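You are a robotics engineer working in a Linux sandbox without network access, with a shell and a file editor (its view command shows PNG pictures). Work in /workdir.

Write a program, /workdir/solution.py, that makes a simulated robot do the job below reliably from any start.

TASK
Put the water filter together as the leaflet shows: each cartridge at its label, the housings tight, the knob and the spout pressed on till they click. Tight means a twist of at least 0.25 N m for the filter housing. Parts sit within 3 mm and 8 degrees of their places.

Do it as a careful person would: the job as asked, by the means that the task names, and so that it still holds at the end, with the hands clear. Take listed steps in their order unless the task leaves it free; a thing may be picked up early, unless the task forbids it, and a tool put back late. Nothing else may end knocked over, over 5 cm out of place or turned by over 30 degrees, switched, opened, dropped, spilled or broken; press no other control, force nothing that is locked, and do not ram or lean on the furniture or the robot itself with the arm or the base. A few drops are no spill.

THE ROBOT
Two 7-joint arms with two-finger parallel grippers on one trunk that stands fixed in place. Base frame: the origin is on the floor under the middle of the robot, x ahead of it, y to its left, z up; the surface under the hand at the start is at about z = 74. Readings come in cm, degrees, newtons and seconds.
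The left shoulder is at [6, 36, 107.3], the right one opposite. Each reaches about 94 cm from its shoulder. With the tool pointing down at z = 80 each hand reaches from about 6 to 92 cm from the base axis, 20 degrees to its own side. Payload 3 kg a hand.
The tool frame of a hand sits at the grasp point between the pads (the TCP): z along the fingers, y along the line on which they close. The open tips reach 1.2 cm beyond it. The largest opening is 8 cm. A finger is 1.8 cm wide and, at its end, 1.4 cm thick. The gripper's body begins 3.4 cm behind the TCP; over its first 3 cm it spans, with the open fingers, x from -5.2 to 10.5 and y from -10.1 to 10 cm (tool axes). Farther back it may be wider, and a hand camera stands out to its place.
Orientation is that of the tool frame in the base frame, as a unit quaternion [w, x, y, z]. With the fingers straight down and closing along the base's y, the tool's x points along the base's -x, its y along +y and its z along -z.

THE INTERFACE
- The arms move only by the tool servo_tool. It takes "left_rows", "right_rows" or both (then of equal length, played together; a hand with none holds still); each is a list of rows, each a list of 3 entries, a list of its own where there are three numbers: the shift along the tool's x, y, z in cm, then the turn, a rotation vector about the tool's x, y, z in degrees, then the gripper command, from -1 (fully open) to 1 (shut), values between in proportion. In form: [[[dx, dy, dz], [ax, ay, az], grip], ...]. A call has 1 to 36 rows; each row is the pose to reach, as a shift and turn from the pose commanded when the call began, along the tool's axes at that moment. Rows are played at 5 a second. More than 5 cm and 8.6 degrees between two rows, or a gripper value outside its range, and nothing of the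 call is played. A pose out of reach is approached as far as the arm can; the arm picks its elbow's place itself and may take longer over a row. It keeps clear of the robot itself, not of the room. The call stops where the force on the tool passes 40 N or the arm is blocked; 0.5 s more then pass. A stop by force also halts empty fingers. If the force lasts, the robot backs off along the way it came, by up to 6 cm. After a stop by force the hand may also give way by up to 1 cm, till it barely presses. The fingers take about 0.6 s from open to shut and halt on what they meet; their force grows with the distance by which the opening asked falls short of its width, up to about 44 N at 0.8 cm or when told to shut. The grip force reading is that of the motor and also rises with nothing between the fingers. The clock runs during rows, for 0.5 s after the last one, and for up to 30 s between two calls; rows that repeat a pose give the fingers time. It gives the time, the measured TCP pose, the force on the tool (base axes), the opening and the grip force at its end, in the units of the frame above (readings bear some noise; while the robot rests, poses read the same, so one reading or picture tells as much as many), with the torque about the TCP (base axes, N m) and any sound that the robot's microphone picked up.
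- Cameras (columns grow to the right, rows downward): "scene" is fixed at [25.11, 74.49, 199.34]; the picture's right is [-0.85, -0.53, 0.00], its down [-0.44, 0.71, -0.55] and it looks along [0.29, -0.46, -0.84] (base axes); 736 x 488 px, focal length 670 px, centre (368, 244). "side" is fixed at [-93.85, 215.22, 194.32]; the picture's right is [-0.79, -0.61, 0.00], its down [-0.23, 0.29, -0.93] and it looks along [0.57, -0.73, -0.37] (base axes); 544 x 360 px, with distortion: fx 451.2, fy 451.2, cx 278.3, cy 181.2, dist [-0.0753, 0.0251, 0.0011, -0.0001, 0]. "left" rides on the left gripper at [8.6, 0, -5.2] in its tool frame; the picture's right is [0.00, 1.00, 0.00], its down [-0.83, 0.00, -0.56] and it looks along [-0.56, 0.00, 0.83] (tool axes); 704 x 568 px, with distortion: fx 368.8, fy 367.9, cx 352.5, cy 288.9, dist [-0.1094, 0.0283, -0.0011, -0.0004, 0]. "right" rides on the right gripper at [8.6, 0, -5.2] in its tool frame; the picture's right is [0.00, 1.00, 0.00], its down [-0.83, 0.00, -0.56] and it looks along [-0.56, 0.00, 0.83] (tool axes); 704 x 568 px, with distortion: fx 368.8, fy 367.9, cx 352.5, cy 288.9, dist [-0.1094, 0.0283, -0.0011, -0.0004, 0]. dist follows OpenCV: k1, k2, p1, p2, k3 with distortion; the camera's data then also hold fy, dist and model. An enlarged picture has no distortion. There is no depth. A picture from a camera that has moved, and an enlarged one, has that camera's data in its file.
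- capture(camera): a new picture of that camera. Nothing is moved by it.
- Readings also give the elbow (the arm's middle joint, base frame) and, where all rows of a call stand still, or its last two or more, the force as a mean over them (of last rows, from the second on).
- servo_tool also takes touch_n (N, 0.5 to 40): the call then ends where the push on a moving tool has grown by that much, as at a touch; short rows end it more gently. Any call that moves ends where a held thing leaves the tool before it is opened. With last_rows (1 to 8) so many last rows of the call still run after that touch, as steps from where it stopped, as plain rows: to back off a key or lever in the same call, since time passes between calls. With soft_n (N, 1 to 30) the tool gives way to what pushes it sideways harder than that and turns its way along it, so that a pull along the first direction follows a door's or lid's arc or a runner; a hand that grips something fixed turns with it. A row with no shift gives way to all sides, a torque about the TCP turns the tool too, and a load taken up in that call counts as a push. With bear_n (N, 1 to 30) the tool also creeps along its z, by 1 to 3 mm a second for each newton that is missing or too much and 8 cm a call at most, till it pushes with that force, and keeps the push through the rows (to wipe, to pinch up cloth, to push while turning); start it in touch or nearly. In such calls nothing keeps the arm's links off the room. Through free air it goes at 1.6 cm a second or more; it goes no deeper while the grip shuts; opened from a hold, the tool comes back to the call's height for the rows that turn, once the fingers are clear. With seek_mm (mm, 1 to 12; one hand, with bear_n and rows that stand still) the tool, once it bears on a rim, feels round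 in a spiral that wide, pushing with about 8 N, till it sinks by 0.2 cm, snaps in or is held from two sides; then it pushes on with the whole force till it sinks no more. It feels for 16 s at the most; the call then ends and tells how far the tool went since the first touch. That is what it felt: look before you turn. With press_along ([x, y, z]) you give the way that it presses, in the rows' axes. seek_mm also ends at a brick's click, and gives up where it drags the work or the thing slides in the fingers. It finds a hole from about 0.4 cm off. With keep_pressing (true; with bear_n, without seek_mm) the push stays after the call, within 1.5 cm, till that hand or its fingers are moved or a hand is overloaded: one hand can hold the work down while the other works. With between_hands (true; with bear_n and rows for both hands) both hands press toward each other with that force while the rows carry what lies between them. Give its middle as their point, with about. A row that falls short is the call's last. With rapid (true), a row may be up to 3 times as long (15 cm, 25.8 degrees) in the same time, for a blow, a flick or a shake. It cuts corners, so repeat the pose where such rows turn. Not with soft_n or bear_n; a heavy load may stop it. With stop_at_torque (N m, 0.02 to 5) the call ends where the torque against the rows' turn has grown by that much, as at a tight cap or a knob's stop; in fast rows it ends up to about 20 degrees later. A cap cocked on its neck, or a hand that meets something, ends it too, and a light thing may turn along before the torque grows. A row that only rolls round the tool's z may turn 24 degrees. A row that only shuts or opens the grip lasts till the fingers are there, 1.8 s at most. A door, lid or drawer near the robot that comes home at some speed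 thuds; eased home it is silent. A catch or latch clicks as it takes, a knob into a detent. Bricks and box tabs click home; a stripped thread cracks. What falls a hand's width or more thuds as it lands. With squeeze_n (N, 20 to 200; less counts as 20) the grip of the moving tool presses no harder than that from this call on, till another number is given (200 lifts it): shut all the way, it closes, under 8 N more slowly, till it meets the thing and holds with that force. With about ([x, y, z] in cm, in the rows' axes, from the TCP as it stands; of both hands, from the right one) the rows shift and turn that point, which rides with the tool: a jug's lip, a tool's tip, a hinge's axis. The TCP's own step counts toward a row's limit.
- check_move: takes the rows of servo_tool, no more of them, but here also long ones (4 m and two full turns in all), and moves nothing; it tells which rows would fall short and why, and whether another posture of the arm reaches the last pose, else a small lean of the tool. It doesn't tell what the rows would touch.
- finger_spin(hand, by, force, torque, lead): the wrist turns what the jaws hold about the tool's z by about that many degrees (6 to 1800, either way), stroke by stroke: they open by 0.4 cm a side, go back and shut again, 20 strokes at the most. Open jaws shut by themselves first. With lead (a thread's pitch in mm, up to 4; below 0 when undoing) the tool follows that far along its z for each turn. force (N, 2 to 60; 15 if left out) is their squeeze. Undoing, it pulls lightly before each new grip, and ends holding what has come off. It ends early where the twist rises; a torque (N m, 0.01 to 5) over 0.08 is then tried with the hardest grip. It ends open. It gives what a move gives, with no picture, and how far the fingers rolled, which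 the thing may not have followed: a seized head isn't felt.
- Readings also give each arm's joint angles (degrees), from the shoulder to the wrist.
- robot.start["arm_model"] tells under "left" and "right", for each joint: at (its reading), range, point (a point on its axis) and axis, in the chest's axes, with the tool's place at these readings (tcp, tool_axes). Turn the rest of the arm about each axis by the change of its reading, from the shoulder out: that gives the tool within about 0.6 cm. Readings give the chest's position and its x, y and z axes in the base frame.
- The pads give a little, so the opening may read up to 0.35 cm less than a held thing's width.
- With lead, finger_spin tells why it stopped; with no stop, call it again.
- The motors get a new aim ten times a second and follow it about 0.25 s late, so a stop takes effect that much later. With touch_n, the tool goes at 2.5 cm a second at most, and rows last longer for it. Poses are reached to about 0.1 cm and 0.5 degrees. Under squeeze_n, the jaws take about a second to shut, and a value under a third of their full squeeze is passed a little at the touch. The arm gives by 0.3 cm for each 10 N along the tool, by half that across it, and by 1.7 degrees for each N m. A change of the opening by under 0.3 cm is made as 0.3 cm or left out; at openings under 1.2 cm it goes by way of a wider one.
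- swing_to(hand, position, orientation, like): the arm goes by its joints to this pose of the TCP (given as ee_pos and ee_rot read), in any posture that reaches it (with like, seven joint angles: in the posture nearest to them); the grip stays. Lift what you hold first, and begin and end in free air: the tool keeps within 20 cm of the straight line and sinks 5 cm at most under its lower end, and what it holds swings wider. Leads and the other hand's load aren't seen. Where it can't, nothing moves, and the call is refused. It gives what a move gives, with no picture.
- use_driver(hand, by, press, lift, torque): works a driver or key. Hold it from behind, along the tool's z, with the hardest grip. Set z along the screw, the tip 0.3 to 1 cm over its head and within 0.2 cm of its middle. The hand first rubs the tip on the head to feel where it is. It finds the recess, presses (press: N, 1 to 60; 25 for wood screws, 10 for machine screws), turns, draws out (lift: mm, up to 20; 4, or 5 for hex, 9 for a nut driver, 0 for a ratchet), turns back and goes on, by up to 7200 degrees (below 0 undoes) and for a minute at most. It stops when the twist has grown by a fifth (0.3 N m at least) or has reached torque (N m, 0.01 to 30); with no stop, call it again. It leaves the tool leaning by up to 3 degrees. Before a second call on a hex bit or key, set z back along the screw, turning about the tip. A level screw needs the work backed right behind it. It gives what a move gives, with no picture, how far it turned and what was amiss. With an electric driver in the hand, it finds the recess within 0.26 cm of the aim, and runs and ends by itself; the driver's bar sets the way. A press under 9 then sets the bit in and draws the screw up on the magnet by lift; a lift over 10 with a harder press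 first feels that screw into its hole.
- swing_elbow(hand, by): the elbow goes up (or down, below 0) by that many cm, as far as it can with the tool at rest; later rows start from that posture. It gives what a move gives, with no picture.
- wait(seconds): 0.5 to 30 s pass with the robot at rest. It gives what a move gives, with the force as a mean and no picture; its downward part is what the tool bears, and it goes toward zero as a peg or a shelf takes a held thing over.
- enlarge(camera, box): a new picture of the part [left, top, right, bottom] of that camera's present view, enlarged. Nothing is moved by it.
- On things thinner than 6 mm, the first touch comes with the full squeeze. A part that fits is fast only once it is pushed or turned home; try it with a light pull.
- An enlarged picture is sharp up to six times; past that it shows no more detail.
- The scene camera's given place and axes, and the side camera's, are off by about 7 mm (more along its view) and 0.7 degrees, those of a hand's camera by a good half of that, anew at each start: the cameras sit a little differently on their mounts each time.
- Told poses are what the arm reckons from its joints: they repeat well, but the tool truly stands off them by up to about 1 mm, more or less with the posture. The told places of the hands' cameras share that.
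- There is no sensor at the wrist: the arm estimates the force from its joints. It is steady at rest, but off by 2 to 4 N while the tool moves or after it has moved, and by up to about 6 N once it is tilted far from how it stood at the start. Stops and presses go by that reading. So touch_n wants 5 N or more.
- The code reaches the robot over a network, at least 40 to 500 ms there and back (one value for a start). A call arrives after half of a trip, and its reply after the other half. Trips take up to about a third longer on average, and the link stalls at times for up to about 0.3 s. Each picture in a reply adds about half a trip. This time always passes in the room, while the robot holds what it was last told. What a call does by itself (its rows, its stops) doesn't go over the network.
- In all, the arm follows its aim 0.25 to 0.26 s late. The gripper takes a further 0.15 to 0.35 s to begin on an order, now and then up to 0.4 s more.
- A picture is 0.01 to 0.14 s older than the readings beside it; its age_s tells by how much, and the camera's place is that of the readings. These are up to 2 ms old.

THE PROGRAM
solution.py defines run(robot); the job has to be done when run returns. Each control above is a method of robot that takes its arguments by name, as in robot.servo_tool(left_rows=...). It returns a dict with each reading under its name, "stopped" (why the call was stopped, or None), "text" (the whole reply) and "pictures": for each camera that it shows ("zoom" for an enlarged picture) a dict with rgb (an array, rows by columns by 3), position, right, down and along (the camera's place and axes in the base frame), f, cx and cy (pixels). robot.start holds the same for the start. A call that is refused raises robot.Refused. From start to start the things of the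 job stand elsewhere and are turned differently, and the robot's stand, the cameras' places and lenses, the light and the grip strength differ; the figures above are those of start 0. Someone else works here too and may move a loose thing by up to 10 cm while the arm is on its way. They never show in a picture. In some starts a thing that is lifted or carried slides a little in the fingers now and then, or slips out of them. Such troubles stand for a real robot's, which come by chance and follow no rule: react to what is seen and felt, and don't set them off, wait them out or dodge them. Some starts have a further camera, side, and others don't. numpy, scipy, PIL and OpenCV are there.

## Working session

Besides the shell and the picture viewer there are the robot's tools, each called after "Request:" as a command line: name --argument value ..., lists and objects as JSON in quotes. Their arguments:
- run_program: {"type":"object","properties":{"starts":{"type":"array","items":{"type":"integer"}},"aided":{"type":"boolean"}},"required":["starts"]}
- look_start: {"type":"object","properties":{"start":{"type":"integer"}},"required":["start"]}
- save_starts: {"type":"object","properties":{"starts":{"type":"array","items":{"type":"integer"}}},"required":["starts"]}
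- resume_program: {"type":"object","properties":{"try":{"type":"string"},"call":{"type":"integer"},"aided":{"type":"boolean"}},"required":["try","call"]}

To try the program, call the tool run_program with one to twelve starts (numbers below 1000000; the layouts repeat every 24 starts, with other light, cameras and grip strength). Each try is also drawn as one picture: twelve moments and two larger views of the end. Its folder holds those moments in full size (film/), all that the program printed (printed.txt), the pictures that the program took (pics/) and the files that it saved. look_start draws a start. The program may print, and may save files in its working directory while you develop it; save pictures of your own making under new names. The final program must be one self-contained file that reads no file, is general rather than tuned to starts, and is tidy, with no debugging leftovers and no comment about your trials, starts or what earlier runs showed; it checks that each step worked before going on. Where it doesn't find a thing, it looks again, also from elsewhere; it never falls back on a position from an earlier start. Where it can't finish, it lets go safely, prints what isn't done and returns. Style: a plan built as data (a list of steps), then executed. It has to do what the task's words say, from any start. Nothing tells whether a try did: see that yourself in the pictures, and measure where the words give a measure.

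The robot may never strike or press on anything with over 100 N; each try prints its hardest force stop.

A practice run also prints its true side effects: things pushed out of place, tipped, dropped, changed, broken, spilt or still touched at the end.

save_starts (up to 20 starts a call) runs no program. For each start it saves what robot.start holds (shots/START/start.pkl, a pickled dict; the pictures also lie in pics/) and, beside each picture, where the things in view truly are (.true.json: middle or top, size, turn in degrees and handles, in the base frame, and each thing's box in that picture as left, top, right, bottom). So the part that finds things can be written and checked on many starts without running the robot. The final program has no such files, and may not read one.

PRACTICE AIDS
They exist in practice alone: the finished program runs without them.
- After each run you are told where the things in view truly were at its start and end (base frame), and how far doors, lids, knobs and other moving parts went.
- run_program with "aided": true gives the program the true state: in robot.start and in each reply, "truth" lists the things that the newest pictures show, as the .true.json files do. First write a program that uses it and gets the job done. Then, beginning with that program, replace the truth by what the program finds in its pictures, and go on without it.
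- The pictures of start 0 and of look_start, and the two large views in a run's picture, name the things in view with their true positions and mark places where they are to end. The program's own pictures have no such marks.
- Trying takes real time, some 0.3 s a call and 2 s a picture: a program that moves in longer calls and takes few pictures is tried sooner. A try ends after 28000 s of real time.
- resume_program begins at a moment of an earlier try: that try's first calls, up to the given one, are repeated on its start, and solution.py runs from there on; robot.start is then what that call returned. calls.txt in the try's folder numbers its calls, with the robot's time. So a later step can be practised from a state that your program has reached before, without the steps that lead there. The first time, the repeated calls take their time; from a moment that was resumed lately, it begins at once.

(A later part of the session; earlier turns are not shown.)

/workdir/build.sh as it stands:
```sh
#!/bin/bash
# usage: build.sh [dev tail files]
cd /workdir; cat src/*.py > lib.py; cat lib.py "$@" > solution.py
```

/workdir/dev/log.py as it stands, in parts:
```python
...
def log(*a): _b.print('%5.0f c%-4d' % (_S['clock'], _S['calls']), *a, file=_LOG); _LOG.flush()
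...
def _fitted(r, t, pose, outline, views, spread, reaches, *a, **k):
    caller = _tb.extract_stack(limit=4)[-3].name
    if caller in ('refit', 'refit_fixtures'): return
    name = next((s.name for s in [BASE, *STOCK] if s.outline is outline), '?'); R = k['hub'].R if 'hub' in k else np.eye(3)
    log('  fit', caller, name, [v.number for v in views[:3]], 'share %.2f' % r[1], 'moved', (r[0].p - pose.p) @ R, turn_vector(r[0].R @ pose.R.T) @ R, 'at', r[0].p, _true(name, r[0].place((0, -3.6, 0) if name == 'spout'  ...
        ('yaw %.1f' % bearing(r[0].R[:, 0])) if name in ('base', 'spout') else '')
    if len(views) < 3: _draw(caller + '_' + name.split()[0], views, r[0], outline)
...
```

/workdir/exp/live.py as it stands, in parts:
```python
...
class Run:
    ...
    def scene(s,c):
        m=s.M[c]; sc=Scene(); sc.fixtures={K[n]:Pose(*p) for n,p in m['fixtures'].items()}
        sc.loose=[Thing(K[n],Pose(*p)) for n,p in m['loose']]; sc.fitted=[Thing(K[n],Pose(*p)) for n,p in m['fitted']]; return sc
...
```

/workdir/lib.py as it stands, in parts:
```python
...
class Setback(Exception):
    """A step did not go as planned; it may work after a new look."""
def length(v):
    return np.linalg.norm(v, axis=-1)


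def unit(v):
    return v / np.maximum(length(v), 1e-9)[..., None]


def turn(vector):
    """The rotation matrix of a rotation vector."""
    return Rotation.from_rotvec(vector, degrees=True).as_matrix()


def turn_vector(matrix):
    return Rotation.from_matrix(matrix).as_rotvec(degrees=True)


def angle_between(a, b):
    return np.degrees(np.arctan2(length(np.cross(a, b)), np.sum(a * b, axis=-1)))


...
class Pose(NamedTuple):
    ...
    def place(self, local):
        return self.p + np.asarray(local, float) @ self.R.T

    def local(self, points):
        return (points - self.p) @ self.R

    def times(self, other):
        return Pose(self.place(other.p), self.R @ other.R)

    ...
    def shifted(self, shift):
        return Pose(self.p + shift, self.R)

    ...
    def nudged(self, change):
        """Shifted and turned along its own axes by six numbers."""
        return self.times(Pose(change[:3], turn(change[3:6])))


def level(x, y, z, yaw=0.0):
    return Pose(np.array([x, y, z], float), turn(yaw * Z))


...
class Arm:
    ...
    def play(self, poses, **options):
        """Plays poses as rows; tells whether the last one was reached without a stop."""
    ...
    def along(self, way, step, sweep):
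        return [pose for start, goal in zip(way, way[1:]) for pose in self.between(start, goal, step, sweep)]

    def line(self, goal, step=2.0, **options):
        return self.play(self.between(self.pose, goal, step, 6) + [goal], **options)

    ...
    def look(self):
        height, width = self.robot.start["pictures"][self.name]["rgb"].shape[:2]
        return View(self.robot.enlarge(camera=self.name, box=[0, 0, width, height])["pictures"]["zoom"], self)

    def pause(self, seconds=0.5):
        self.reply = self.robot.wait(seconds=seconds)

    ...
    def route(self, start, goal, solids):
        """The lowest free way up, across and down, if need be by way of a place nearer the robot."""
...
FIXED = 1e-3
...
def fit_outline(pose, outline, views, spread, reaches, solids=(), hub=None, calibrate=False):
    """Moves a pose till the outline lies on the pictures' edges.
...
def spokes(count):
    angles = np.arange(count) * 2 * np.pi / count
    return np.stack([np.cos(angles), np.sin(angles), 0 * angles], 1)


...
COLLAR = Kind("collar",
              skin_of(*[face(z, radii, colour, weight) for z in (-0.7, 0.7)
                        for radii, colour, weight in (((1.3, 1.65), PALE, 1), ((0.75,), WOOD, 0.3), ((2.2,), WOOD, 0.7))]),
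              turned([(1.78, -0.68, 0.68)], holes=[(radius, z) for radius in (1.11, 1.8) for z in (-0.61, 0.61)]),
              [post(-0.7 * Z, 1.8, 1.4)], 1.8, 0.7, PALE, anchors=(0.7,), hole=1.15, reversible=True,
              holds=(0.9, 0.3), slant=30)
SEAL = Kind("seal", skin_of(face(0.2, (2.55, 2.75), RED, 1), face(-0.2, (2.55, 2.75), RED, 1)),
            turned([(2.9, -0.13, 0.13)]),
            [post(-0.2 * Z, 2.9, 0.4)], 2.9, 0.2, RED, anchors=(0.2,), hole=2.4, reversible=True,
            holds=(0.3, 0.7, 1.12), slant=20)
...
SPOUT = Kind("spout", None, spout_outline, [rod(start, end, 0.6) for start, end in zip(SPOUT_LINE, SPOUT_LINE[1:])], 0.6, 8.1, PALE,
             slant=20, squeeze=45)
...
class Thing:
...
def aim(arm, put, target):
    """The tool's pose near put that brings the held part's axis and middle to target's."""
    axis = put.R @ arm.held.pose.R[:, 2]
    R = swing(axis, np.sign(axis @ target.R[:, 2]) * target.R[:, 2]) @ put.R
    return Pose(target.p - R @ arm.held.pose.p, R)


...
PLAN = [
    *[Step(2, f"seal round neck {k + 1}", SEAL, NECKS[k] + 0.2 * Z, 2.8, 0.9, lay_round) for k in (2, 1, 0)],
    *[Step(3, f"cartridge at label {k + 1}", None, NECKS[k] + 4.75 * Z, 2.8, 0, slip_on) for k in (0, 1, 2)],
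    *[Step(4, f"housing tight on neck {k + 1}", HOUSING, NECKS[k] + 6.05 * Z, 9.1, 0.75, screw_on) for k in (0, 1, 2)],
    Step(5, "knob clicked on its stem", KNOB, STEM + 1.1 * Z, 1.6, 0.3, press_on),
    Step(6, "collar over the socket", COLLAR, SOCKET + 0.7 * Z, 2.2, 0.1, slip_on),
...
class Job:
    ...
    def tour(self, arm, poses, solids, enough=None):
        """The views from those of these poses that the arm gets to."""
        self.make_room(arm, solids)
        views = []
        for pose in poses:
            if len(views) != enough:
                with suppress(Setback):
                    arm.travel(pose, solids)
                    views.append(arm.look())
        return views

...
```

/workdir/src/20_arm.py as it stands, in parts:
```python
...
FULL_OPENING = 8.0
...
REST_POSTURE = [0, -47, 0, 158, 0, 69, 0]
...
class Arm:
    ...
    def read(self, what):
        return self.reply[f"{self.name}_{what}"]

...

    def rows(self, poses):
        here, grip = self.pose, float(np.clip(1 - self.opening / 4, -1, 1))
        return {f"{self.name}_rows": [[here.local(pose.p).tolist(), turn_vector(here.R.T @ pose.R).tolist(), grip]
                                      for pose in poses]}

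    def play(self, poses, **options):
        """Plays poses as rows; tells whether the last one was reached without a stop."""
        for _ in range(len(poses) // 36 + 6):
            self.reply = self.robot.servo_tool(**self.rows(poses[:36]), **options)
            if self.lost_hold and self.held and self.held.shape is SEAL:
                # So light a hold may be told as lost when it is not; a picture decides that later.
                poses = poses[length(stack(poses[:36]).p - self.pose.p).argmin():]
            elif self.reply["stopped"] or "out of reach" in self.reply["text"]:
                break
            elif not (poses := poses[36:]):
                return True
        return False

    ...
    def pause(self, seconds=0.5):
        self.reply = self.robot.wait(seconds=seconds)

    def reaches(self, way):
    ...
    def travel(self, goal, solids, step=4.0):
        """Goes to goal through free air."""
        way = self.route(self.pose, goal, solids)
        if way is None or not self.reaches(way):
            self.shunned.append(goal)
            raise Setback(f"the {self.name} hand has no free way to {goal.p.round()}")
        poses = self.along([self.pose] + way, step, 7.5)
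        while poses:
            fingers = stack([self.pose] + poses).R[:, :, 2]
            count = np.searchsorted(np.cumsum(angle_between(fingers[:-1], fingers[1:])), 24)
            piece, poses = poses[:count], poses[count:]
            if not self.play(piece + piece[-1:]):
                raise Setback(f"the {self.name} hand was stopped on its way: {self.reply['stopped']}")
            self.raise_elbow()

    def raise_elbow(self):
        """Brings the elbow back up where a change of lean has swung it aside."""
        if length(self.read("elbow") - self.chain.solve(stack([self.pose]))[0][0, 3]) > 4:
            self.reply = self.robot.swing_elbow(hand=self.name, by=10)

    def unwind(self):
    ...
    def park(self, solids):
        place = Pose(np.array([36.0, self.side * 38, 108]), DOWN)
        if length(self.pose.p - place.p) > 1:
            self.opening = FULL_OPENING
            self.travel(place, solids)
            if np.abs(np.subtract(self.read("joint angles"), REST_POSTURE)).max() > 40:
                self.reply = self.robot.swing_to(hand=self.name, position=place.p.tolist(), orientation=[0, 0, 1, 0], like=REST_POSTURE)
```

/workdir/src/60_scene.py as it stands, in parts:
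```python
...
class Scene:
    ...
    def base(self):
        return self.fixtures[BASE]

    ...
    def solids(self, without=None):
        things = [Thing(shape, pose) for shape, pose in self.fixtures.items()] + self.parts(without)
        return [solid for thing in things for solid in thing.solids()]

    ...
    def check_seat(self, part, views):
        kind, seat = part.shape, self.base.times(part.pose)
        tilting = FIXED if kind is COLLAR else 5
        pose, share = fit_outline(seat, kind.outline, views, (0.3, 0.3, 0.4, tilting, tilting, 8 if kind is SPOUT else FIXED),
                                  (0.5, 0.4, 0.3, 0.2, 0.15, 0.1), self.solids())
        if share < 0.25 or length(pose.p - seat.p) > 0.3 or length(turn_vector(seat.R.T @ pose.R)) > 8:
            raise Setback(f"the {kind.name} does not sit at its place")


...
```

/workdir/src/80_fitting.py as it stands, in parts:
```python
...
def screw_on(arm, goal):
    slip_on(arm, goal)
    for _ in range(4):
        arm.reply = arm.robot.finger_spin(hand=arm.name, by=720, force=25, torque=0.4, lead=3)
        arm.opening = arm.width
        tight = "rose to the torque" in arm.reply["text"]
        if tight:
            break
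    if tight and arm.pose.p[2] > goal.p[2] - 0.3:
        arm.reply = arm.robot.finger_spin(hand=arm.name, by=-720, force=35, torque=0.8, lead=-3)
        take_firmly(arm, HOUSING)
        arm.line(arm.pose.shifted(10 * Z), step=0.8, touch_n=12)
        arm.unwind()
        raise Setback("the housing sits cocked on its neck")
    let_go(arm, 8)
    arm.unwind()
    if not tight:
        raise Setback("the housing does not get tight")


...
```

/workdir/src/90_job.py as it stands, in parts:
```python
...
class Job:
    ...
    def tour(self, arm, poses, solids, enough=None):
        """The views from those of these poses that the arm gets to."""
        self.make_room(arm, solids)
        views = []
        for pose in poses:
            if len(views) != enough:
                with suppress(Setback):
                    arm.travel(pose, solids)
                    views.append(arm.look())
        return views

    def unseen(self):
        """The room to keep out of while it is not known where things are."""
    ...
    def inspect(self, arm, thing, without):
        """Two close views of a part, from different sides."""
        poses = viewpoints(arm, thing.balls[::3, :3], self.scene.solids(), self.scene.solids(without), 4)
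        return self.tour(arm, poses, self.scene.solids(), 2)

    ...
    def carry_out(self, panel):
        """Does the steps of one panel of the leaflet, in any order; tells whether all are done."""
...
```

```bash
cd /workdir; for s in 25 26; do grep -E "check_move" runs/024_start$s/log.txt | head -4 | cut -c1-420;  awk '/===== spout/{f=1} f' runs/024_start$s/log.txt | cut -c1-420 | head -32; echo; done
```

```text
  146 c98        check_move 9 [   6.   34.   15.   90.   -9.   58. -160.] right hand would fall short: row 8, 9 (row 8: joint 7 at its end (1 is at the shoulder); short by 0.2 cm and 95.0 degrees; another posture of the arm reaches the last pose)
   83 c68   ===== spout clicked into the socket real 93 cpu 26
   83 c68     move fit t right spout [ 71.93 -40.71  83.3 ] cost 5.1 pick[tw 168 lean 1] put[tw 183 lean 0] [ 71.65 -13.66  91.3 ] 0.1s
  111 c76     fit judged_spout spout [73, 76] share 0.48 moved [ 0.11  0.13 -0.  ] [0.44 1.17 1.79] at [ 72.04 -40.58  83.3 ] TRUE d [ 0.01 -0.12 -0.13] tilt 1 yaw -99.0 yaw -99.6
  111 c76     track spout [ 72.04 -40.58  83.3 ] tilt 1 TRUE d [-3.54  0.48 -0.1 ] tilt 1 yaw -99.0 0.2s
  111 c76     move fit t right spout [ 72.04 -40.58  83.3 ] cost 5.1 pick[tw 170 lean 1] put[tw 183 lean 0] [ 71.65 -13.66  91.3 ] 0.2s
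  117 c79        swing_elbow right [ -24.   28.   22.  100.  -11.   54. -168.] 
  117 c80     fit confirm spout [80] share 0.44 moved [-0.01  0.03  0.  ] [-0.    0.    0.55] at [ 72.02 -40.55  83.3 ] TRUE d [ 0.03 -0.12 -0.13] tilt 1 yaw -99.0 yaw -99.1
  120 c81        servo r {'touch_n': 9} [ 71.55 -40.65  90.31] F [-2.0, -0.3, -1.8] w 2.63 gf 0.1 
  121 c82        servo r {'touch_n': 7} [ 71.61 -40.58  88.94] F [-1.1, 0.3, -0.6] w 2.63 gf 0.1 
  123 c83        servo r {'squeeze_n': 45} [ 71.61 -40.6   88.95] F [-0.6, -0.4, -0.7] w 1.14 gf 23.9 
  124 c84        wait r {'seconds': 0.5} [ 71.61 -40.6   88.95] F [-0.6, -0.5, -0.6] w 1.14 gf 24.3 
  132 c88        swing_elbow right [   7.   33.   14.   91.   -9.   58. -160.] 
  132 c89     fit see_held spout [89] share 0.55 moved [0.01 0.04 0.  ] [-0.38  0.3  -0.  ] at [ 72.05 -13.68  89.27] TRUE d [ 0.04 -0.17 -0.06] tilt 2 yaw -85.0 yaw -85.9
  132 c89     fit track_base base [89] share 0.72 moved [ 0.05  0.06 -0.  ] [ 0.  -0.   0.1] at [74.08 -0.9  77.5 ] TRUE d [ 0.12 -0.1  -0.4 ] tilt 0 yaw -86.0 yaw -86.0
  139 c94        servo r {'touch_n': 6} [ 71.73 -13.62  91.4 ] F [-1.6, 0.4, 0.4] w 1.14 gf 24.1 stopped in row 12 (right hand): the force on the tool changed by as much as was asked; the
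  142 c95        servo r {'bear_n': 25, 'press_along': [0.01, 0.01, 1.0]} [ 71.93 -13.63  91.14] F [-5.4, -2.9, 23.9] w 1.17 gf 23.6  heard: snap
  146 c98        check_move 9 [   6.   34.   15.   90.   -9.   58. -160.] right hand would fall short: row 8, 9 (row 8: joint 7 at its end (1 is at the shoulder); short by 0.2 cm and 95.0 degrees; another posture of the arm reaches the last pose)
  146 c98     travel failed: the right hand has no free way to [ 67. -14. 101.]
  156 c104    fit track_base base [101, 104] share 0.88 moved [-0.06  0.02 -0.  ] [ 0.   -0.   -0.23] at [74.02 -0.89 77.5 ] TRUE d [ 0.18 -0.01 -0.4 ] tilt 0 yaw -86.0 yaw -86.2
  156 c104    fit check_seat spout [101, 104] share 0.48 moved [-0.08  0.18 -0.03] [ 1.59  1.73 -0.49] at [ 71.97 -13.36  85.57] TRUE d [ 0.32 -0.33 -0.07] tilt 0 yaw -85.0 yaw -86.7
  161 c106       servo r {} [ 38.8  -35.35 106.9 ] F [-2.3, -0.3, -1.7] w 8.01 gf 0.0 stopped in row 13 (right hand): the arm was blocked; the commanded pose is now the measure
  161 c106    travel failed: the right hand was stopped on its way: stopped in row 13 (right hand): the arm was blocked; the commanded pose is now the measured one
  161 c106  Traceback (most recent call last):
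  File "solution.py", line 1852, in run
    try: _run(_Robot(robot))
         ~~~~^^^^^^^^^^^^^^^
  File "solution.py", line 1860, in _run
    for arm in job.arms: arm.park(sc.solids())
                         ~~~~~~~~^^^^^^^^^^^^^
  File "solution.py", line 445, in park
    self.travel(place, solids)
    ~~~~~~~~~~~^^^^^^^^^^^^^^^

  112 c81        check_move 12 [-15.  12.   1. 116.   4.  53.  73.] right hand would fall short: row 8, 9, 10, 11, 12 (row 8: joint 7 at its end (1 is at the shoulder); short by 0.2 cm and 86.0 degrees; another posture of the arm reaches the last pose)
   85 c72   ===== spout clicked into the socket real 97 cpu 28
   85 c72     move fit t right spout [ 65.79 -51.87  83.3 ] cost 6.2 pick[tw 177 lean 9] put[tw 188 lean 10] [ 66.57 -23.98  91.3 ] 0.1s
  112 c80     fit judged_spout spout [77, 80] share 0.60 moved [-0.17  0.26 -0.  ] [-1.12  0.33  2.84] at [ 65.62 -51.62  83.29] TRUE d [ 0.18  0.06 -0.05] tilt 1 yaw -91.0 yaw -89.2
  112 c80     track spout [ 65.62 -51.62  83.29] tilt 1 TRUE d [-3.42  0.02 -0.09] tilt 1 yaw -91.0 0.2s
  112 c80     move fit t right spout [ 65.62 -51.62  83.29] cost 6.5 pick[tw 180 lean 9] put[tw 188 lean 10] [ 66.57 -23.98  91.3 ] 0.2s
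  112 c81        check_move 12 [-15.  12.   1. 116.   4.  53.  73.] right hand would fall short: row 8, 9, 10, 11, 12 (row 8: joint 7 at its end (1 is at the shoulder); short by 0.2 cm and 86.0 degrees; another posture of the arm reaches the last pose)
  112 c81     travel failed: the right hand has no free way to [ 65. -51.  95.]
  112 c81   !!! spout clicked into the socket: the right hand has no free way to [ 65. -51.  95.]
  116 c83   END real 116 cpu 29
```

```bash
cd /workdir; python3 - <<'E'
def sub(p,a,b,n=1):
    s=open(p).read(); assert s.count(a)>=1,(p,a); open(p,'w').write(s.replace(a,b))
A='src/20_arm.py'
sub(A,'''    def rows(self, poses):
        here, grip = self.pose, float(np.clip(1 - self.opening / 4, -1, 1))
        return {f"{self.name}_rows": [[here.local(pose.p).tolist(), turn_vector(here.R.T @ pose.R).tolist(), grip]
                                      for pose in poses]}
''','''    def order(self, control, **arguments):
        try:
            self.reply = getattr(self.robot, control)(**arguments)
        except self.robot.Refused as refusal:
            raise Setback(f"the {self.name} arm refused a move: {refusal}") from None

    def rows(self, poses):
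        """The poses as rows; their turns count on past half a turn."""
        here, grip, rows, last = self.pose, float(np.clip(1 - self.opening / 4, -1, 1)), [], np.zeros(3)
        for pose in poses:
            vector = turn_vector(here.R.T @ pose.R)
            last = min(vector, vector - 360 * unit(vector), key=lambda option: length(option - last))
            rows.append([here.local(pose.p).tolist(), last.tolist(), grip])
        return {f"{self.name}_rows": rows}
''')
sub(A,"            self.reply = self.robot.servo_tool(**self.rows(poses[:36]), **options)\n",'            self.order("servo_tool", **self.rows(poses[:36]), **options)\n')
sub(A,"        self.reply = self.robot.wait(seconds=seconds)\n",'        self.order("wait", seconds=seconds)\n')
sub(A,'''            count = np.searchsorted(np.cumsum(angle_between(fingers[:-1], fingers[1:])), 24)
''','''            count = min(np.searchsorted(np.cumsum(angle_between(fingers[:-1], fingers[1:])), 24), 18)
''')
sub(A,'''            self.reply = self.robot.swing_elbow(hand=self.name, by=10)
''','''            with suppress(Setback):
                self.order("swing_elbow", hand=self.name, by=10)
''')
sub(A,'''        if length(self.pose.p - place.p) > 1:
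            self.opening = FULL_OPENING
            self.travel(place, solids)
            if np.abs(np.subtract(self.read("joint angles"), REST_POSTURE)).max() > 40:
                self.reply = self.robot.swing_to(hand=self.name, position=place.p.tolist(), orientation=[0, 0, 1, 0], like=REST_POSTURE)
''','''        if length(self.pose.p - place.p) > 1:
            with suppress(Setback):
                self.travel(place, solids)
            if length(self.pose.p - place.p) > 15:
                raise Setback(f"the {self.name} hand can't be drawn back")
            if length(self.pose.p - place.p) > 1 or np.abs(np.subtract(self.read("joint angles"), REST_POSTURE)).max() > 40:
                self.order("swing_to", hand=self.name, position=place.p.tolist(), orientation=[0, 0, 1, 0], like=REST_POSTURE)
''')
F='src/80_fitting.py'
sub(F,"arm.reply = arm.robot.finger_spin(hand",'arm.order("finger_spin", hand')
E
grep -n "opening = FULL\|FULL_OPENING" src/*.py
```

```text
src/20_arm.py:4:FULL_OPENING = 8.0
src/20_arm.py:139:        self.opening = FULL_OPENING
src/70_planning.py:191:    costs = arm.strain(poses, solids, FULL_OPENING) + options[:, 0] / 6 + abs(options[:, 2] - 32) / 20 + (options[:, 1] / 90) ** 2
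src/70_planning.py:192:    costs[clearances(*carried(poses, finger_balls(FULL_OPENING)), solids).min(1) < 2.5] = np.inf
src/90_job.py:236:                arm.grip(min(arm.width + 1.2, FULL_OPENING))
```

```bash
cd /workdir; python3 - <<'E'
def sub(p,a,b,n=1):
    s=open(p).read(); assert s.count(a)>=1,(p,a); open(p,'w').write(s.replace(a,b))
J='src/90_job.py'
sub(J,'''                    arm.travel(pose, solids)
                    views.append(arm.look())
''','''                    arm.travel(pose, solids)
                    if arm.opening < FULL_OPENING:
                        arm.grip(FULL_OPENING)
                    views.append(arm.look())
''')
S='src/60_scene.py'
sub(S,'''        tilting = FIXED if kind is COLLAR else 5
        pose, share = fit_outline(seat, kind.outline, views, (0.3, 0.3, 0.4, tilting, tilting, 8 if kind is SPOUT else FIXED),
                                  (0.5, 0.4, 0.3, 0.2, 0.15, 0.1), self.solids())
        if share < 0.25 or length(pose.p - seat.p) > 0.3 or length(turn_vector(seat.R.T @ pose.R)) > 8:
''','''        spread = {COLLAR: (0.2, 0.2, 0.3, FIXED, FIXED, FIXED), SPOUT: (0.1, 0.1, 0.2, 1, 1, 8)}.get(kind, (0.3, 0.3, 0.4, 5, 5, FIXED))
        askew = [seat.nudged(np.r_[0.4 * low + 0.7 * Z, 14 * np.cross(Z, low)]) for low in spokes(6)] + [seat.shifted(1.3 * Z)]
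        pose, share = max((fit_outline(start, kind.outline, views, spread, (0.5, 0.4, 0.3, 0.2, 0.15, 0.1), self.solids())
                           for start in [seat] + askew * (kind is SEAL)), key=lambda found: found[1])
        if share < (0.5 if kind is SEAL else 0.25) or length(pose.p - seat.p) > 0.35 or length(turn_vector(seat.R.T @ pose.R)) > 6:
''')
L='dev/log.py'
sub(L,"    if caller in ('refit', 'refit_fixtures'): return\n","    if caller == '<genexpr>': caller = _tb.extract_stack(limit=5)[-4].name\n    if caller in ('refit', 'refit_fixtures'): return\n")
E
cat > dev/t_drop.py <<'E'
# fault injection: lets go of the held part at a random moment of a carry
_rng = np.random.default_rng(); _DROP = dict(left=3, kinds=(SEAL,), chance=.6)
_line_up = Job.line_up
def _line_up_faulty(job, arm, put, step):
    global _rng
    if _DROP['left'] and arm.held.shape in _DROP['kinds'] and _rng.random() < _DROP['chance']:
        _DROP['left'] -= 1
        seat, hover = level(*step.seat + step.rest * Z), (step.entry - step.rest + 1.5) * Z
        goal = job.scene.base.times(aim(arm, put, seat)).shifted(hover)
        way = arm.route(arm.pose, goal, job.scene.solids()); poses = arm.along([arm.pose] + way, 2.5, 7.5)
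        mode = _rng.choice(['way', 'way', 'near']); k = _rng.integers(1, len(poses)) if mode == 'way' else len(poses)
        arm.play(poses[:k])
        if mode == 'near': arm.line(goal.shifted(np.r_[_rng.normal(size=2) * .6, 0]))
        o = arm.opening; arm.grip(arm.width + .6); arm.pause(1); arm.grip(o)
        log('######## DROP', mode, arm.pose.p, 'base-local', job.scene.base.local(arm.pose.p))
    return _line_up(job, arm, put, step)
Job.line_up = _line_up_faulty
E
cat > dev/t_seals.py <<'E'
def _run(robot):
    job = Job(robot); job.carry_out(PLAN[:3]); log('DONE', job.done)
    job.inspect(job.arms[0], Thing(SEAL, job.scene.base), None)
    for t in _S['truth']['housing seal']: log('FINAL', job.scene.base.local(np.array(t['centre'])), t['tilt'])
E
./build.sh dev/log.py dev/t_drop.py dev/t_seals.py
```

```text
(no output)
```

Request:
run_program --starts '[24,25,26,29,31,33]' --aided true

```text
start 24: the program ran to its end; ended at 746 s after 531 calls; force stops 0; side effects: none; picture: runs/025_start24/film.png
truly, at the start (base frame, cm): filter base middle [68.6, 4.6, 77.1], turned -84.0 degrees; housing seal middle [63.3, 45.0, 76.3], turned -95.0 degrees; sediment cartridge middle [75.9, 37.1, 79.9], turned -57.0 degrees; housing seal middle [62.6, 36.5, 76.3], turned -95.0 degrees; carbon cartridge middle [74.8, 26.6, 79.9], turned -159.0 degrees; housing seal middle [61.8, 28.0, 76.3], turned -95.0 degrees; mineral cartridge middle [75.9, 45.8, 79.9], turned -137.0 degrees; spout collar middle [80.6, -36.5, 74.7], turned -17.0 degrees; filter housing middle [72.4, -19.3, 80.8], turned -89.0 degrees; filter housing middle [73.3, -30.5, 78.1], turned 82.0 degrees; filter housing middle [71.5, -52.4, 76.9], turned 101.0 degrees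; flow knob middle [59.6, -27.7, 76.3], turned 2.0 degrees; swivel spout middle [61.5, -35.9, 83.2], turned -89.0 degrees; cartridge board middle [67.5, 36.1, 75.2], turned -95.0 degrees; housing board middle [67.1, -28.3, 76.3], turned -89.0 degrees
truly, at the end (base frame, cm): filter base middle [68.6, 4.6, 77.1], turned -84.0 degrees; housing seal middle [66.5, 23.9, 75.3], turned -37.0 degrees; sediment cartridge middle [75.9, 37.1, 79.9], turned -57.0 degrees; housing seal middle [69.2, -0.3, 77.7], turned -69.0 degrees; carbon cartridge middle [74.8, 26.6, 79.9], turned -159.0 degrees; housing seal middle [68.2, 8.2, 77.7], turned -50.0 degrees; mineral cartridge middle [75.9, 45.8, 79.9], turned -137.0 degrees; spout collar middle [80.6, -36.5, 74.7], turned -17.0 degrees; filter housing middle [72.4, -19.3, 80.8], turned -89.0 degrees; filter housing middle [73.3, -30.5, 78.1], turned 82.0 degrees; filter housing middle [71.5, -52.4, 76.9], turned 101.0 degrees; flow knob middle [59.6, -27.7, 76.3], turned 2.0 degrees; swivel spout middle [61.5, -35.9, 83.2], turned -89.0 degrees; water filter leaflet middle [91.7, 5.2, 87.3], turned -89.0 degrees; cartridge board middle [67.5, 36.1, 75.2], turned -95.0 degrees; housing board middle [67.1, -28.3, 76.3], turned -89.0 degrees
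seal round neck 3: the seal is not seen in the fingers
seal round neck 2: the seal is not seen in the fingers
seal round neck 2: the seal is not seen in the fingers
seal round neck 1: no part for it can be taken
seal round neck 1: no part for it can be taken
seal round neck 1: no part for it can be taken
seal round neck 1: no part for it can be taken
seal round neck 1: no part for it can be taken

start 25: the program ran to its end; ended at 767 s after 513 calls; force stops 0; side effects: none; picture: runs/025_start25/film.png
truly, at the start (base frame, cm): filter base middle [74.2, -1.0, 77.1], turned -86.0 degrees; housing seal middle [74.1, 39.1, 76.3], turned -97.0 degrees; sediment cartridge middle [86.4, 27.8, 79.9], turned 14.0 degrees; housing seal middle [73.1, 30.6, 76.3], turned -97.0 degrees; carbon cartridge middle [86.2, 18.5, 79.9], turned -153.0 degrees; housing seal middle [72.1, 22.2, 76.3], turned -97.0 degrees; mineral cartridge middle [80.8, 32.8, 79.9], turned 2.0 degrees; spout collar middle [65.3, -29.2, 75.5], turned 66.0 degrees; filter housing middle [75.0, -25.1, 78.0], turned 179.0 degrees; filter housing middle [92.2, -35.7, 76.9], turned -31.0 degrees; filter housing middle [77.7, -47.6, 77.7], turned -158.0 degrees; flow knob middle [68.4, -24.1, 76.3], turned 27.0 degrees; swivel spout middle [68.5, -40.1, 83.2], turned -99.0 degrees; cartridge board middle [78.1, 30.0, 75.2], turned -97.0 degrees; housing board middle [75.5, -33.6, 76.3], turned -99.0 degrees
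truly, at the end (base frame, cm): filter base middle [74.2, -1.0, 77.1], turned -86.0 degrees; housing seal middle [74.5, -5.9, 77.7], turned -115.0 degrees; sediment cartridge middle [86.4, 27.8, 79.9], turned 14.0 degrees; housing seal middle [72.1, 19.8, 76.0], turned -64.0 degrees; carbon cartridge middle [86.2, 18.5, 79.9], turned -153.0 degrees; housing seal middle [73.9, 2.5, 77.7], turned -168.0 degrees; mineral cartridge middle [80.8, 32.8, 79.9], turned 2.0 degrees; spout collar middle [65.3, -29.2, 75.5], turned 66.0 degrees; filter housing middle [75.0, -25.1, 78.0], turned 179.0 degrees; filter housing middle [92.2, -35.7, 76.9], turned -31.0 degrees; filter housing middle [77.7, -47.6, 77.7], turned -158.0 degrees; flow knob middle [68.4, -24.1, 76.3], turned 27.0 degrees; swivel spout middle [68.5, -40.1, 83.2], turned -99.0 degrees; water filter leaflet middle [101.7, 0.8, 87.3], turned -89.0 degrees; cartridge board middle [78.1, 30.0, 75.2], turned -97.0 degrees; housing board middle [75.5, -33.6, 76.3], turned -99.0 degrees
seal round neck 2: the seal is not seen in the fingers
seal round neck 2: the seal is not seen in the fingers
seal round neck 1: the seal is not seen in the fingers
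seal round neck 1: no part for it can be taken
seal round neck 1: no part for it can be taken
seal round neck 1: no part for it can be taken
seal round neck 1: no part for it can be taken
seal round neck 1: no part for it can be taken

start 26: the program ran to its end; ended at 368 s after 256 calls; force stops 0; side effects: none; picture: runs/025_start26/film.png
truly, at the start (base frame, cm): filter base middle [67.9, -11.0, 77.1], turned -81.0 degrees; housing seal middle [62.4, 28.5, 76.3], turned -90.0 degrees; sediment cartridge middle [80.9, 25.1, 78.7], turned 147.0 degrees; housing seal middle [62.4, 20.0, 76.3], turned -90.0 degrees; carbon cartridge middle [83.5, 18.8, 75.9], turned 90.0 degrees; housing seal middle [62.4, 11.5, 76.3], turned -90.0 degrees; mineral cartridge middle [67.8, 35.7, 78.7], turned -54.0 degrees; spout collar middle [74.4, -55.6, 75.9], turned -26.0 degrees; filter housing middle [73.7, -35.4, 80.8], turned -91.0 degrees; filter housing middle [73.6, -44.2, 80.8], turned -91.0 degrees; filter housing middle [83.0, -49.5, 77.5], turned 0.0 degrees; flow knob middle [55.1, -33.4, 75.1], turned 24.0 degrees; swivel spout middle [62.2, -51.6, 83.2], turned -91.0 degrees; cartridge board middle [67.4, 20.0, 75.2], turned -90.0 degrees; housing board middle [68.1, -44.2, 76.3], turned -91.0 degrees
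truly, at the end (base frame, cm): filter base middle [67.9, -11.0, 77.1], turned -81.0 degrees; housing seal middle [66.0, 0.9, 77.7], turned -95.0 degrees; sediment cartridge middle [80.9, 25.1, 78.7], turned 147.0 degrees; housing seal middle [67.4, -7.5, 77.7], turned -111.0 degrees; carbon cartridge middle [83.5, 18.8, 75.9], turned 90.0 degrees; housing seal middle [68.7, -16.0, 77.7], turned -51.0 degrees; mineral cartridge middle [67.8, 35.7, 78.7], turned -54.0 degrees; spout collar middle [74.4, -55.6, 75.9], turned -26.0 degrees; filter housing middle [73.7, -35.4, 80.8], turned -91.0 degrees; filter housing middle [73.6, -44.2, 80.8], turned -91.0 degrees; filter housing middle [83.0, -49.5, 77.5], turned 0.0 degrees; flow knob middle [55.1, -33.4, 75.1], turned 24.0 degrees; swivel spout middle [62.2, -51.6, 83.2], turned -91.0 degrees; water filter leaflet middle [92.3, -10.4, 87.3], turned -90.0 degrees; cartridge board middle [67.4, 20.0, 75.2], turned -90.0 degrees; housing board middle [68.1, -44.2, 76.3], turned -91.0 degrees
seal round neck 3: the seal is not seen in the fingers

start 29: the program ran to its end; ended at 1364 s after 807 calls; force stops 0; side effects: none; picture: runs/025_start29/film.png
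truly, at the start (base frame, cm): filter base middle [64.7, -11.1, 77.1], turned -88.0 degrees; housing seal middle [61.6, 31.0, 76.3], turned -85.0 degrees; sediment cartridge middle [82.1, 20.1, 78.7], turned -163.0 degrees; housing seal middle [62.3, 22.5, 76.3], turned -85.0 degrees; carbon cartridge middle [75.6, 13.2, 79.9], turned 69.0 degrees; housing seal middle [63.0, 14.1, 76.3], turned -85.0 degrees; mineral cartridge middle [70.3, 41.9, 75.9], turned -176.0 degrees; spout collar middle [54.5, -35.9, 74.7], turned 39.0 degrees; filter housing middle [72.9, -34.2, 80.8], turned -90.0 degrees; filter housing middle [82.2, -38.9, 76.8], turned 15.0 degrees; filter housing middle [80.6, -48.1, 77.5], turned 67.0 degrees; flow knob middle [63.6, -28.5, 75.4], turned 2.0 degrees; swivel spout middle [61.6, -50.5, 83.2], turned -90.0 degrees; cartridge board middle [67.3, 22.9, 75.2], turned -85.0 degrees; housing board middle [67.4, -43.0, 76.3], turned -90.0 degrees; water filter leaflet middle [90.4, -11.5, 87.3], turned -90.0 degrees
truly, at the end (base frame, cm): filter base middle [64.7, -11.1, 77.1], turned -88.0 degrees; housing seal middle [62.9, 15.9, 76.2], turned -100.0 degrees; sediment cartridge middle [82.1, 20.1, 78.7], turned -163.0 degrees; housing seal middle [64.9, -16.1, 77.7], turned 108.0 degrees; carbon cartridge middle [75.6, 13.2, 79.9], turned 69.0 degrees; housing seal middle [63.4, 5.8, 76.5], turned -70.0 degrees; mineral cartridge middle [70.3, 41.9, 75.9], turned -176.0 degrees; spout collar middle [54.5, -35.9, 74.7], turned 39.0 degrees; filter housing middle [72.9, -34.2, 80.8], turned -90.0 degrees; filter housing middle [82.2, -38.9, 76.8], turned 15.0 degrees; filter housing middle [80.6, -48.1, 77.5], turned 67.0 degrees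; flow knob middle [63.6, -28.5, 75.4], turned 2.0 degrees; swivel spout middle [61.6, -50.5, 83.2], turned -90.0 degrees; water filter leaflet middle [90.4, -11.5, 87.3], turned -90.0 degrees; cartridge board middle [67.3, 22.9, 75.2], turned -85.0 degrees; housing board middle [67.4, -43.0, 76.3], turned -90.0 degrees
seal round neck 3: the seal is not seen in the fingers
seal round neck 3: the seal is not seen in the fingers
seal round neck 3: the seal is not seen in the fingers
seal round neck 3: the seal is not seen in the fingers
seal round neck 3: the seal could not be held
seal round neck 3: the seal is not seen in the fingers
seal round neck 3: the seal is not seen in the fingers
seal round neck 2: the seal is not seen in the fingers

start 31: the program ran to its end; ended at 807 s after 498 calls; force stops 1, the hardest at 40 N; side effects: none; picture: runs/025_start31/film.png
truly, at the start (base frame, cm): filter base middle [68.6, -0.6, 77.1], turned -85.0 degrees; housing seal middle [61.6, 38.0, 76.3], turned -90.0 degrees; sediment cartridge middle [82.8, 34.1, 78.7], turned 51.0 degrees; housing seal middle [61.7, 29.5, 76.3], turned -90.0 degrees; carbon cartridge middle [81.3, 23.5, 78.7], turned 3.0 degrees; housing seal middle [61.7, 21.0, 76.3], turned -90.0 degrees; mineral cartridge middle [74.3, 49.8, 75.9], turned 179.0 degrees; spout collar middle [55.1, -24.6, 74.7], turned 140.0 degrees; filter housing middle [74.8, -23.9, 78.0], turned 125.0 degrees; filter housing middle [71.7, -34.5, 78.1], turned -128.0 degrees; filter housing middle [80.3, -41.8, 77.6], turned 76.0 degrees; flow knob middle [60.8, -23.5, 76.3], turned -172.0 degrees; swivel spout middle [61.6, -40.5, 83.2], turned -90.0 degrees; housing board middle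 [67.4, -33.0, 76.3], turned -90.0 degrees; cartridge board middle [66.7, 29.6, 75.2], turned -90.0 degrees
truly, at the end (base frame, cm): filter base middle [68.6, -0.6, 77.1], turned -85.0 degrees; housing seal middle [68.3, 2.8, 77.7], turned -53.0 degrees; sediment cartridge middle [82.8, 34.1, 78.7], turned 51.0 degrees; housing seal middle [69.1, -5.5, 77.7], turned -77.0 degrees; carbon cartridge middle [81.3, 23.5, 78.7], turned 3.0 degrees; housing seal middle [67.5, 11.3, 77.7], turned -39.0 degrees; mineral cartridge middle [74.3, 49.8, 75.9], turned 179.0 degrees; spout collar middle [55.1, -24.6, 74.7], turned 140.0 degrees; filter housing middle [75.5, -23.8, 78.0], turned 121.0 degrees; filter housing middle [71.7, -34.5, 78.1], turned -128.0 degrees; filter housing middle [80.3, -41.8, 77.6], turned 76.0 degrees; flow knob middle [60.8, -23.5, 76.3], turned -172.0 degrees; swivel spout middle [61.6, -40.5, 83.2], turned -90.0 degrees; water filter leaflet middle [90.4, -1.5, 87.3], turned -90.0 degrees; cartridge board middle [66.7, 29.6, 75.2], turned -90.0 degrees; housing board middle [67.4, -33.0, 76.3], turned -90.0 degrees
seal round neck 2: the seal is not seen in the fingers
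seal round neck 2: the seal is not seen in the fingers
seal round neck 1: the seal is not seen in the fingers
seal round neck 1: the seal is not seen in the fingers

start 33: the program ran to its end; ended at 1497 s after 896 calls; force stops 0; side effects: none; picture: runs/025_start33/film.png
truly, at the start (base frame, cm): filter base middle [72.2, -6.0, 77.1], turned -89.0 degrees; housing seal middle [66.9, 33.9, 76.3], turned -94.0 degrees; sediment cartridge middle [78.9, 23.6, 79.9], turned 133.0 degrees; housing seal middle [66.4, 25.4, 76.3], turned -94.0 degrees; carbon cartridge middle [86.4, 22.3, 78.7], turned -64.0 degrees; housing seal middle [65.8, 17.0, 76.3], turned -94.0 degrees; mineral cartridge middle [79.2, 31.8, 79.9], turned 144.0 degrees; spout collar middle [61.8, -26.0, 75.4], turned -82.0 degrees; filter housing middle [75.9, -27.9, 78.1], turned 19.0 degrees; filter housing middle [87.2, -37.1, 76.9], turned -110.0 degrees; filter housing middle [82.5, -47.4, 78.0], turned 3.0 degrees; flow knob middle [68.8, -29.3, 76.3], turned 75.0 degrees; swivel spout middle [66.6, -45.5, 83.2], turned -90.0 degrees; cartridge board middle [71.4, 25.1, 75.2], turned -94.0 degrees; water filter leaflet middle [95.9, -3.7, 87.3], turned -91.0 degrees
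truly, at the end (base frame, cm): filter base middle [72.2, -6.0, 77.1], turned -89.0 degrees; housing seal middle [66.6, 33.8, 76.3], turned -94.0 degrees; sediment cartridge middle [78.8, 23.6, 79.9], turned 133.0 degrees; housing seal middle [66.3, 25.4, 76.3], turned -93.0 degrees; carbon cartridge middle [86.4, 22.3, 78.7], turned -64.0 degrees; housing seal middle [72.2, -2.5, 77.7], turned -143.0 degrees; mineral cartridge middle [79.1, 31.8, 79.9], turned 144.0 degrees; spout collar middle [61.8, -26.0, 75.4], turned -82.0 degrees; filter housing middle [75.9, -27.9, 78.1], turned 19.0 degrees; filter housing middle [87.2, -37.1, 76.9], turned -110.0 degrees; filter housing middle [82.5, -47.4, 78.0], turned 3.0 degrees; flow knob middle [68.8, -29.3, 76.3], turned 75.0 degrees; swivel spout middle [66.6, -45.5, 83.2], turned -90.0 degrees; water filter leaflet middle [95.9, -3.7, 87.3], turned -91.0 degrees; housing board middle [72.4, -38.0, 76.3], turned -90.0 degrees; cartridge board middle [71.3, 25.1, 75.2], turned -93.0 degrees
seal round neck 3: the seal is not seen in the fingers
seal round neck 3: the seal is not seen in the fingers
seal round neck 3: the seal could not be held
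seal round neck 3: the seal could not be held
seal round neck 3: the seal could not be held
seal round neck 3: the seal could not be held
seal round neck 3: the seal could not be held
seal round neck 3: the seal could not be held
```

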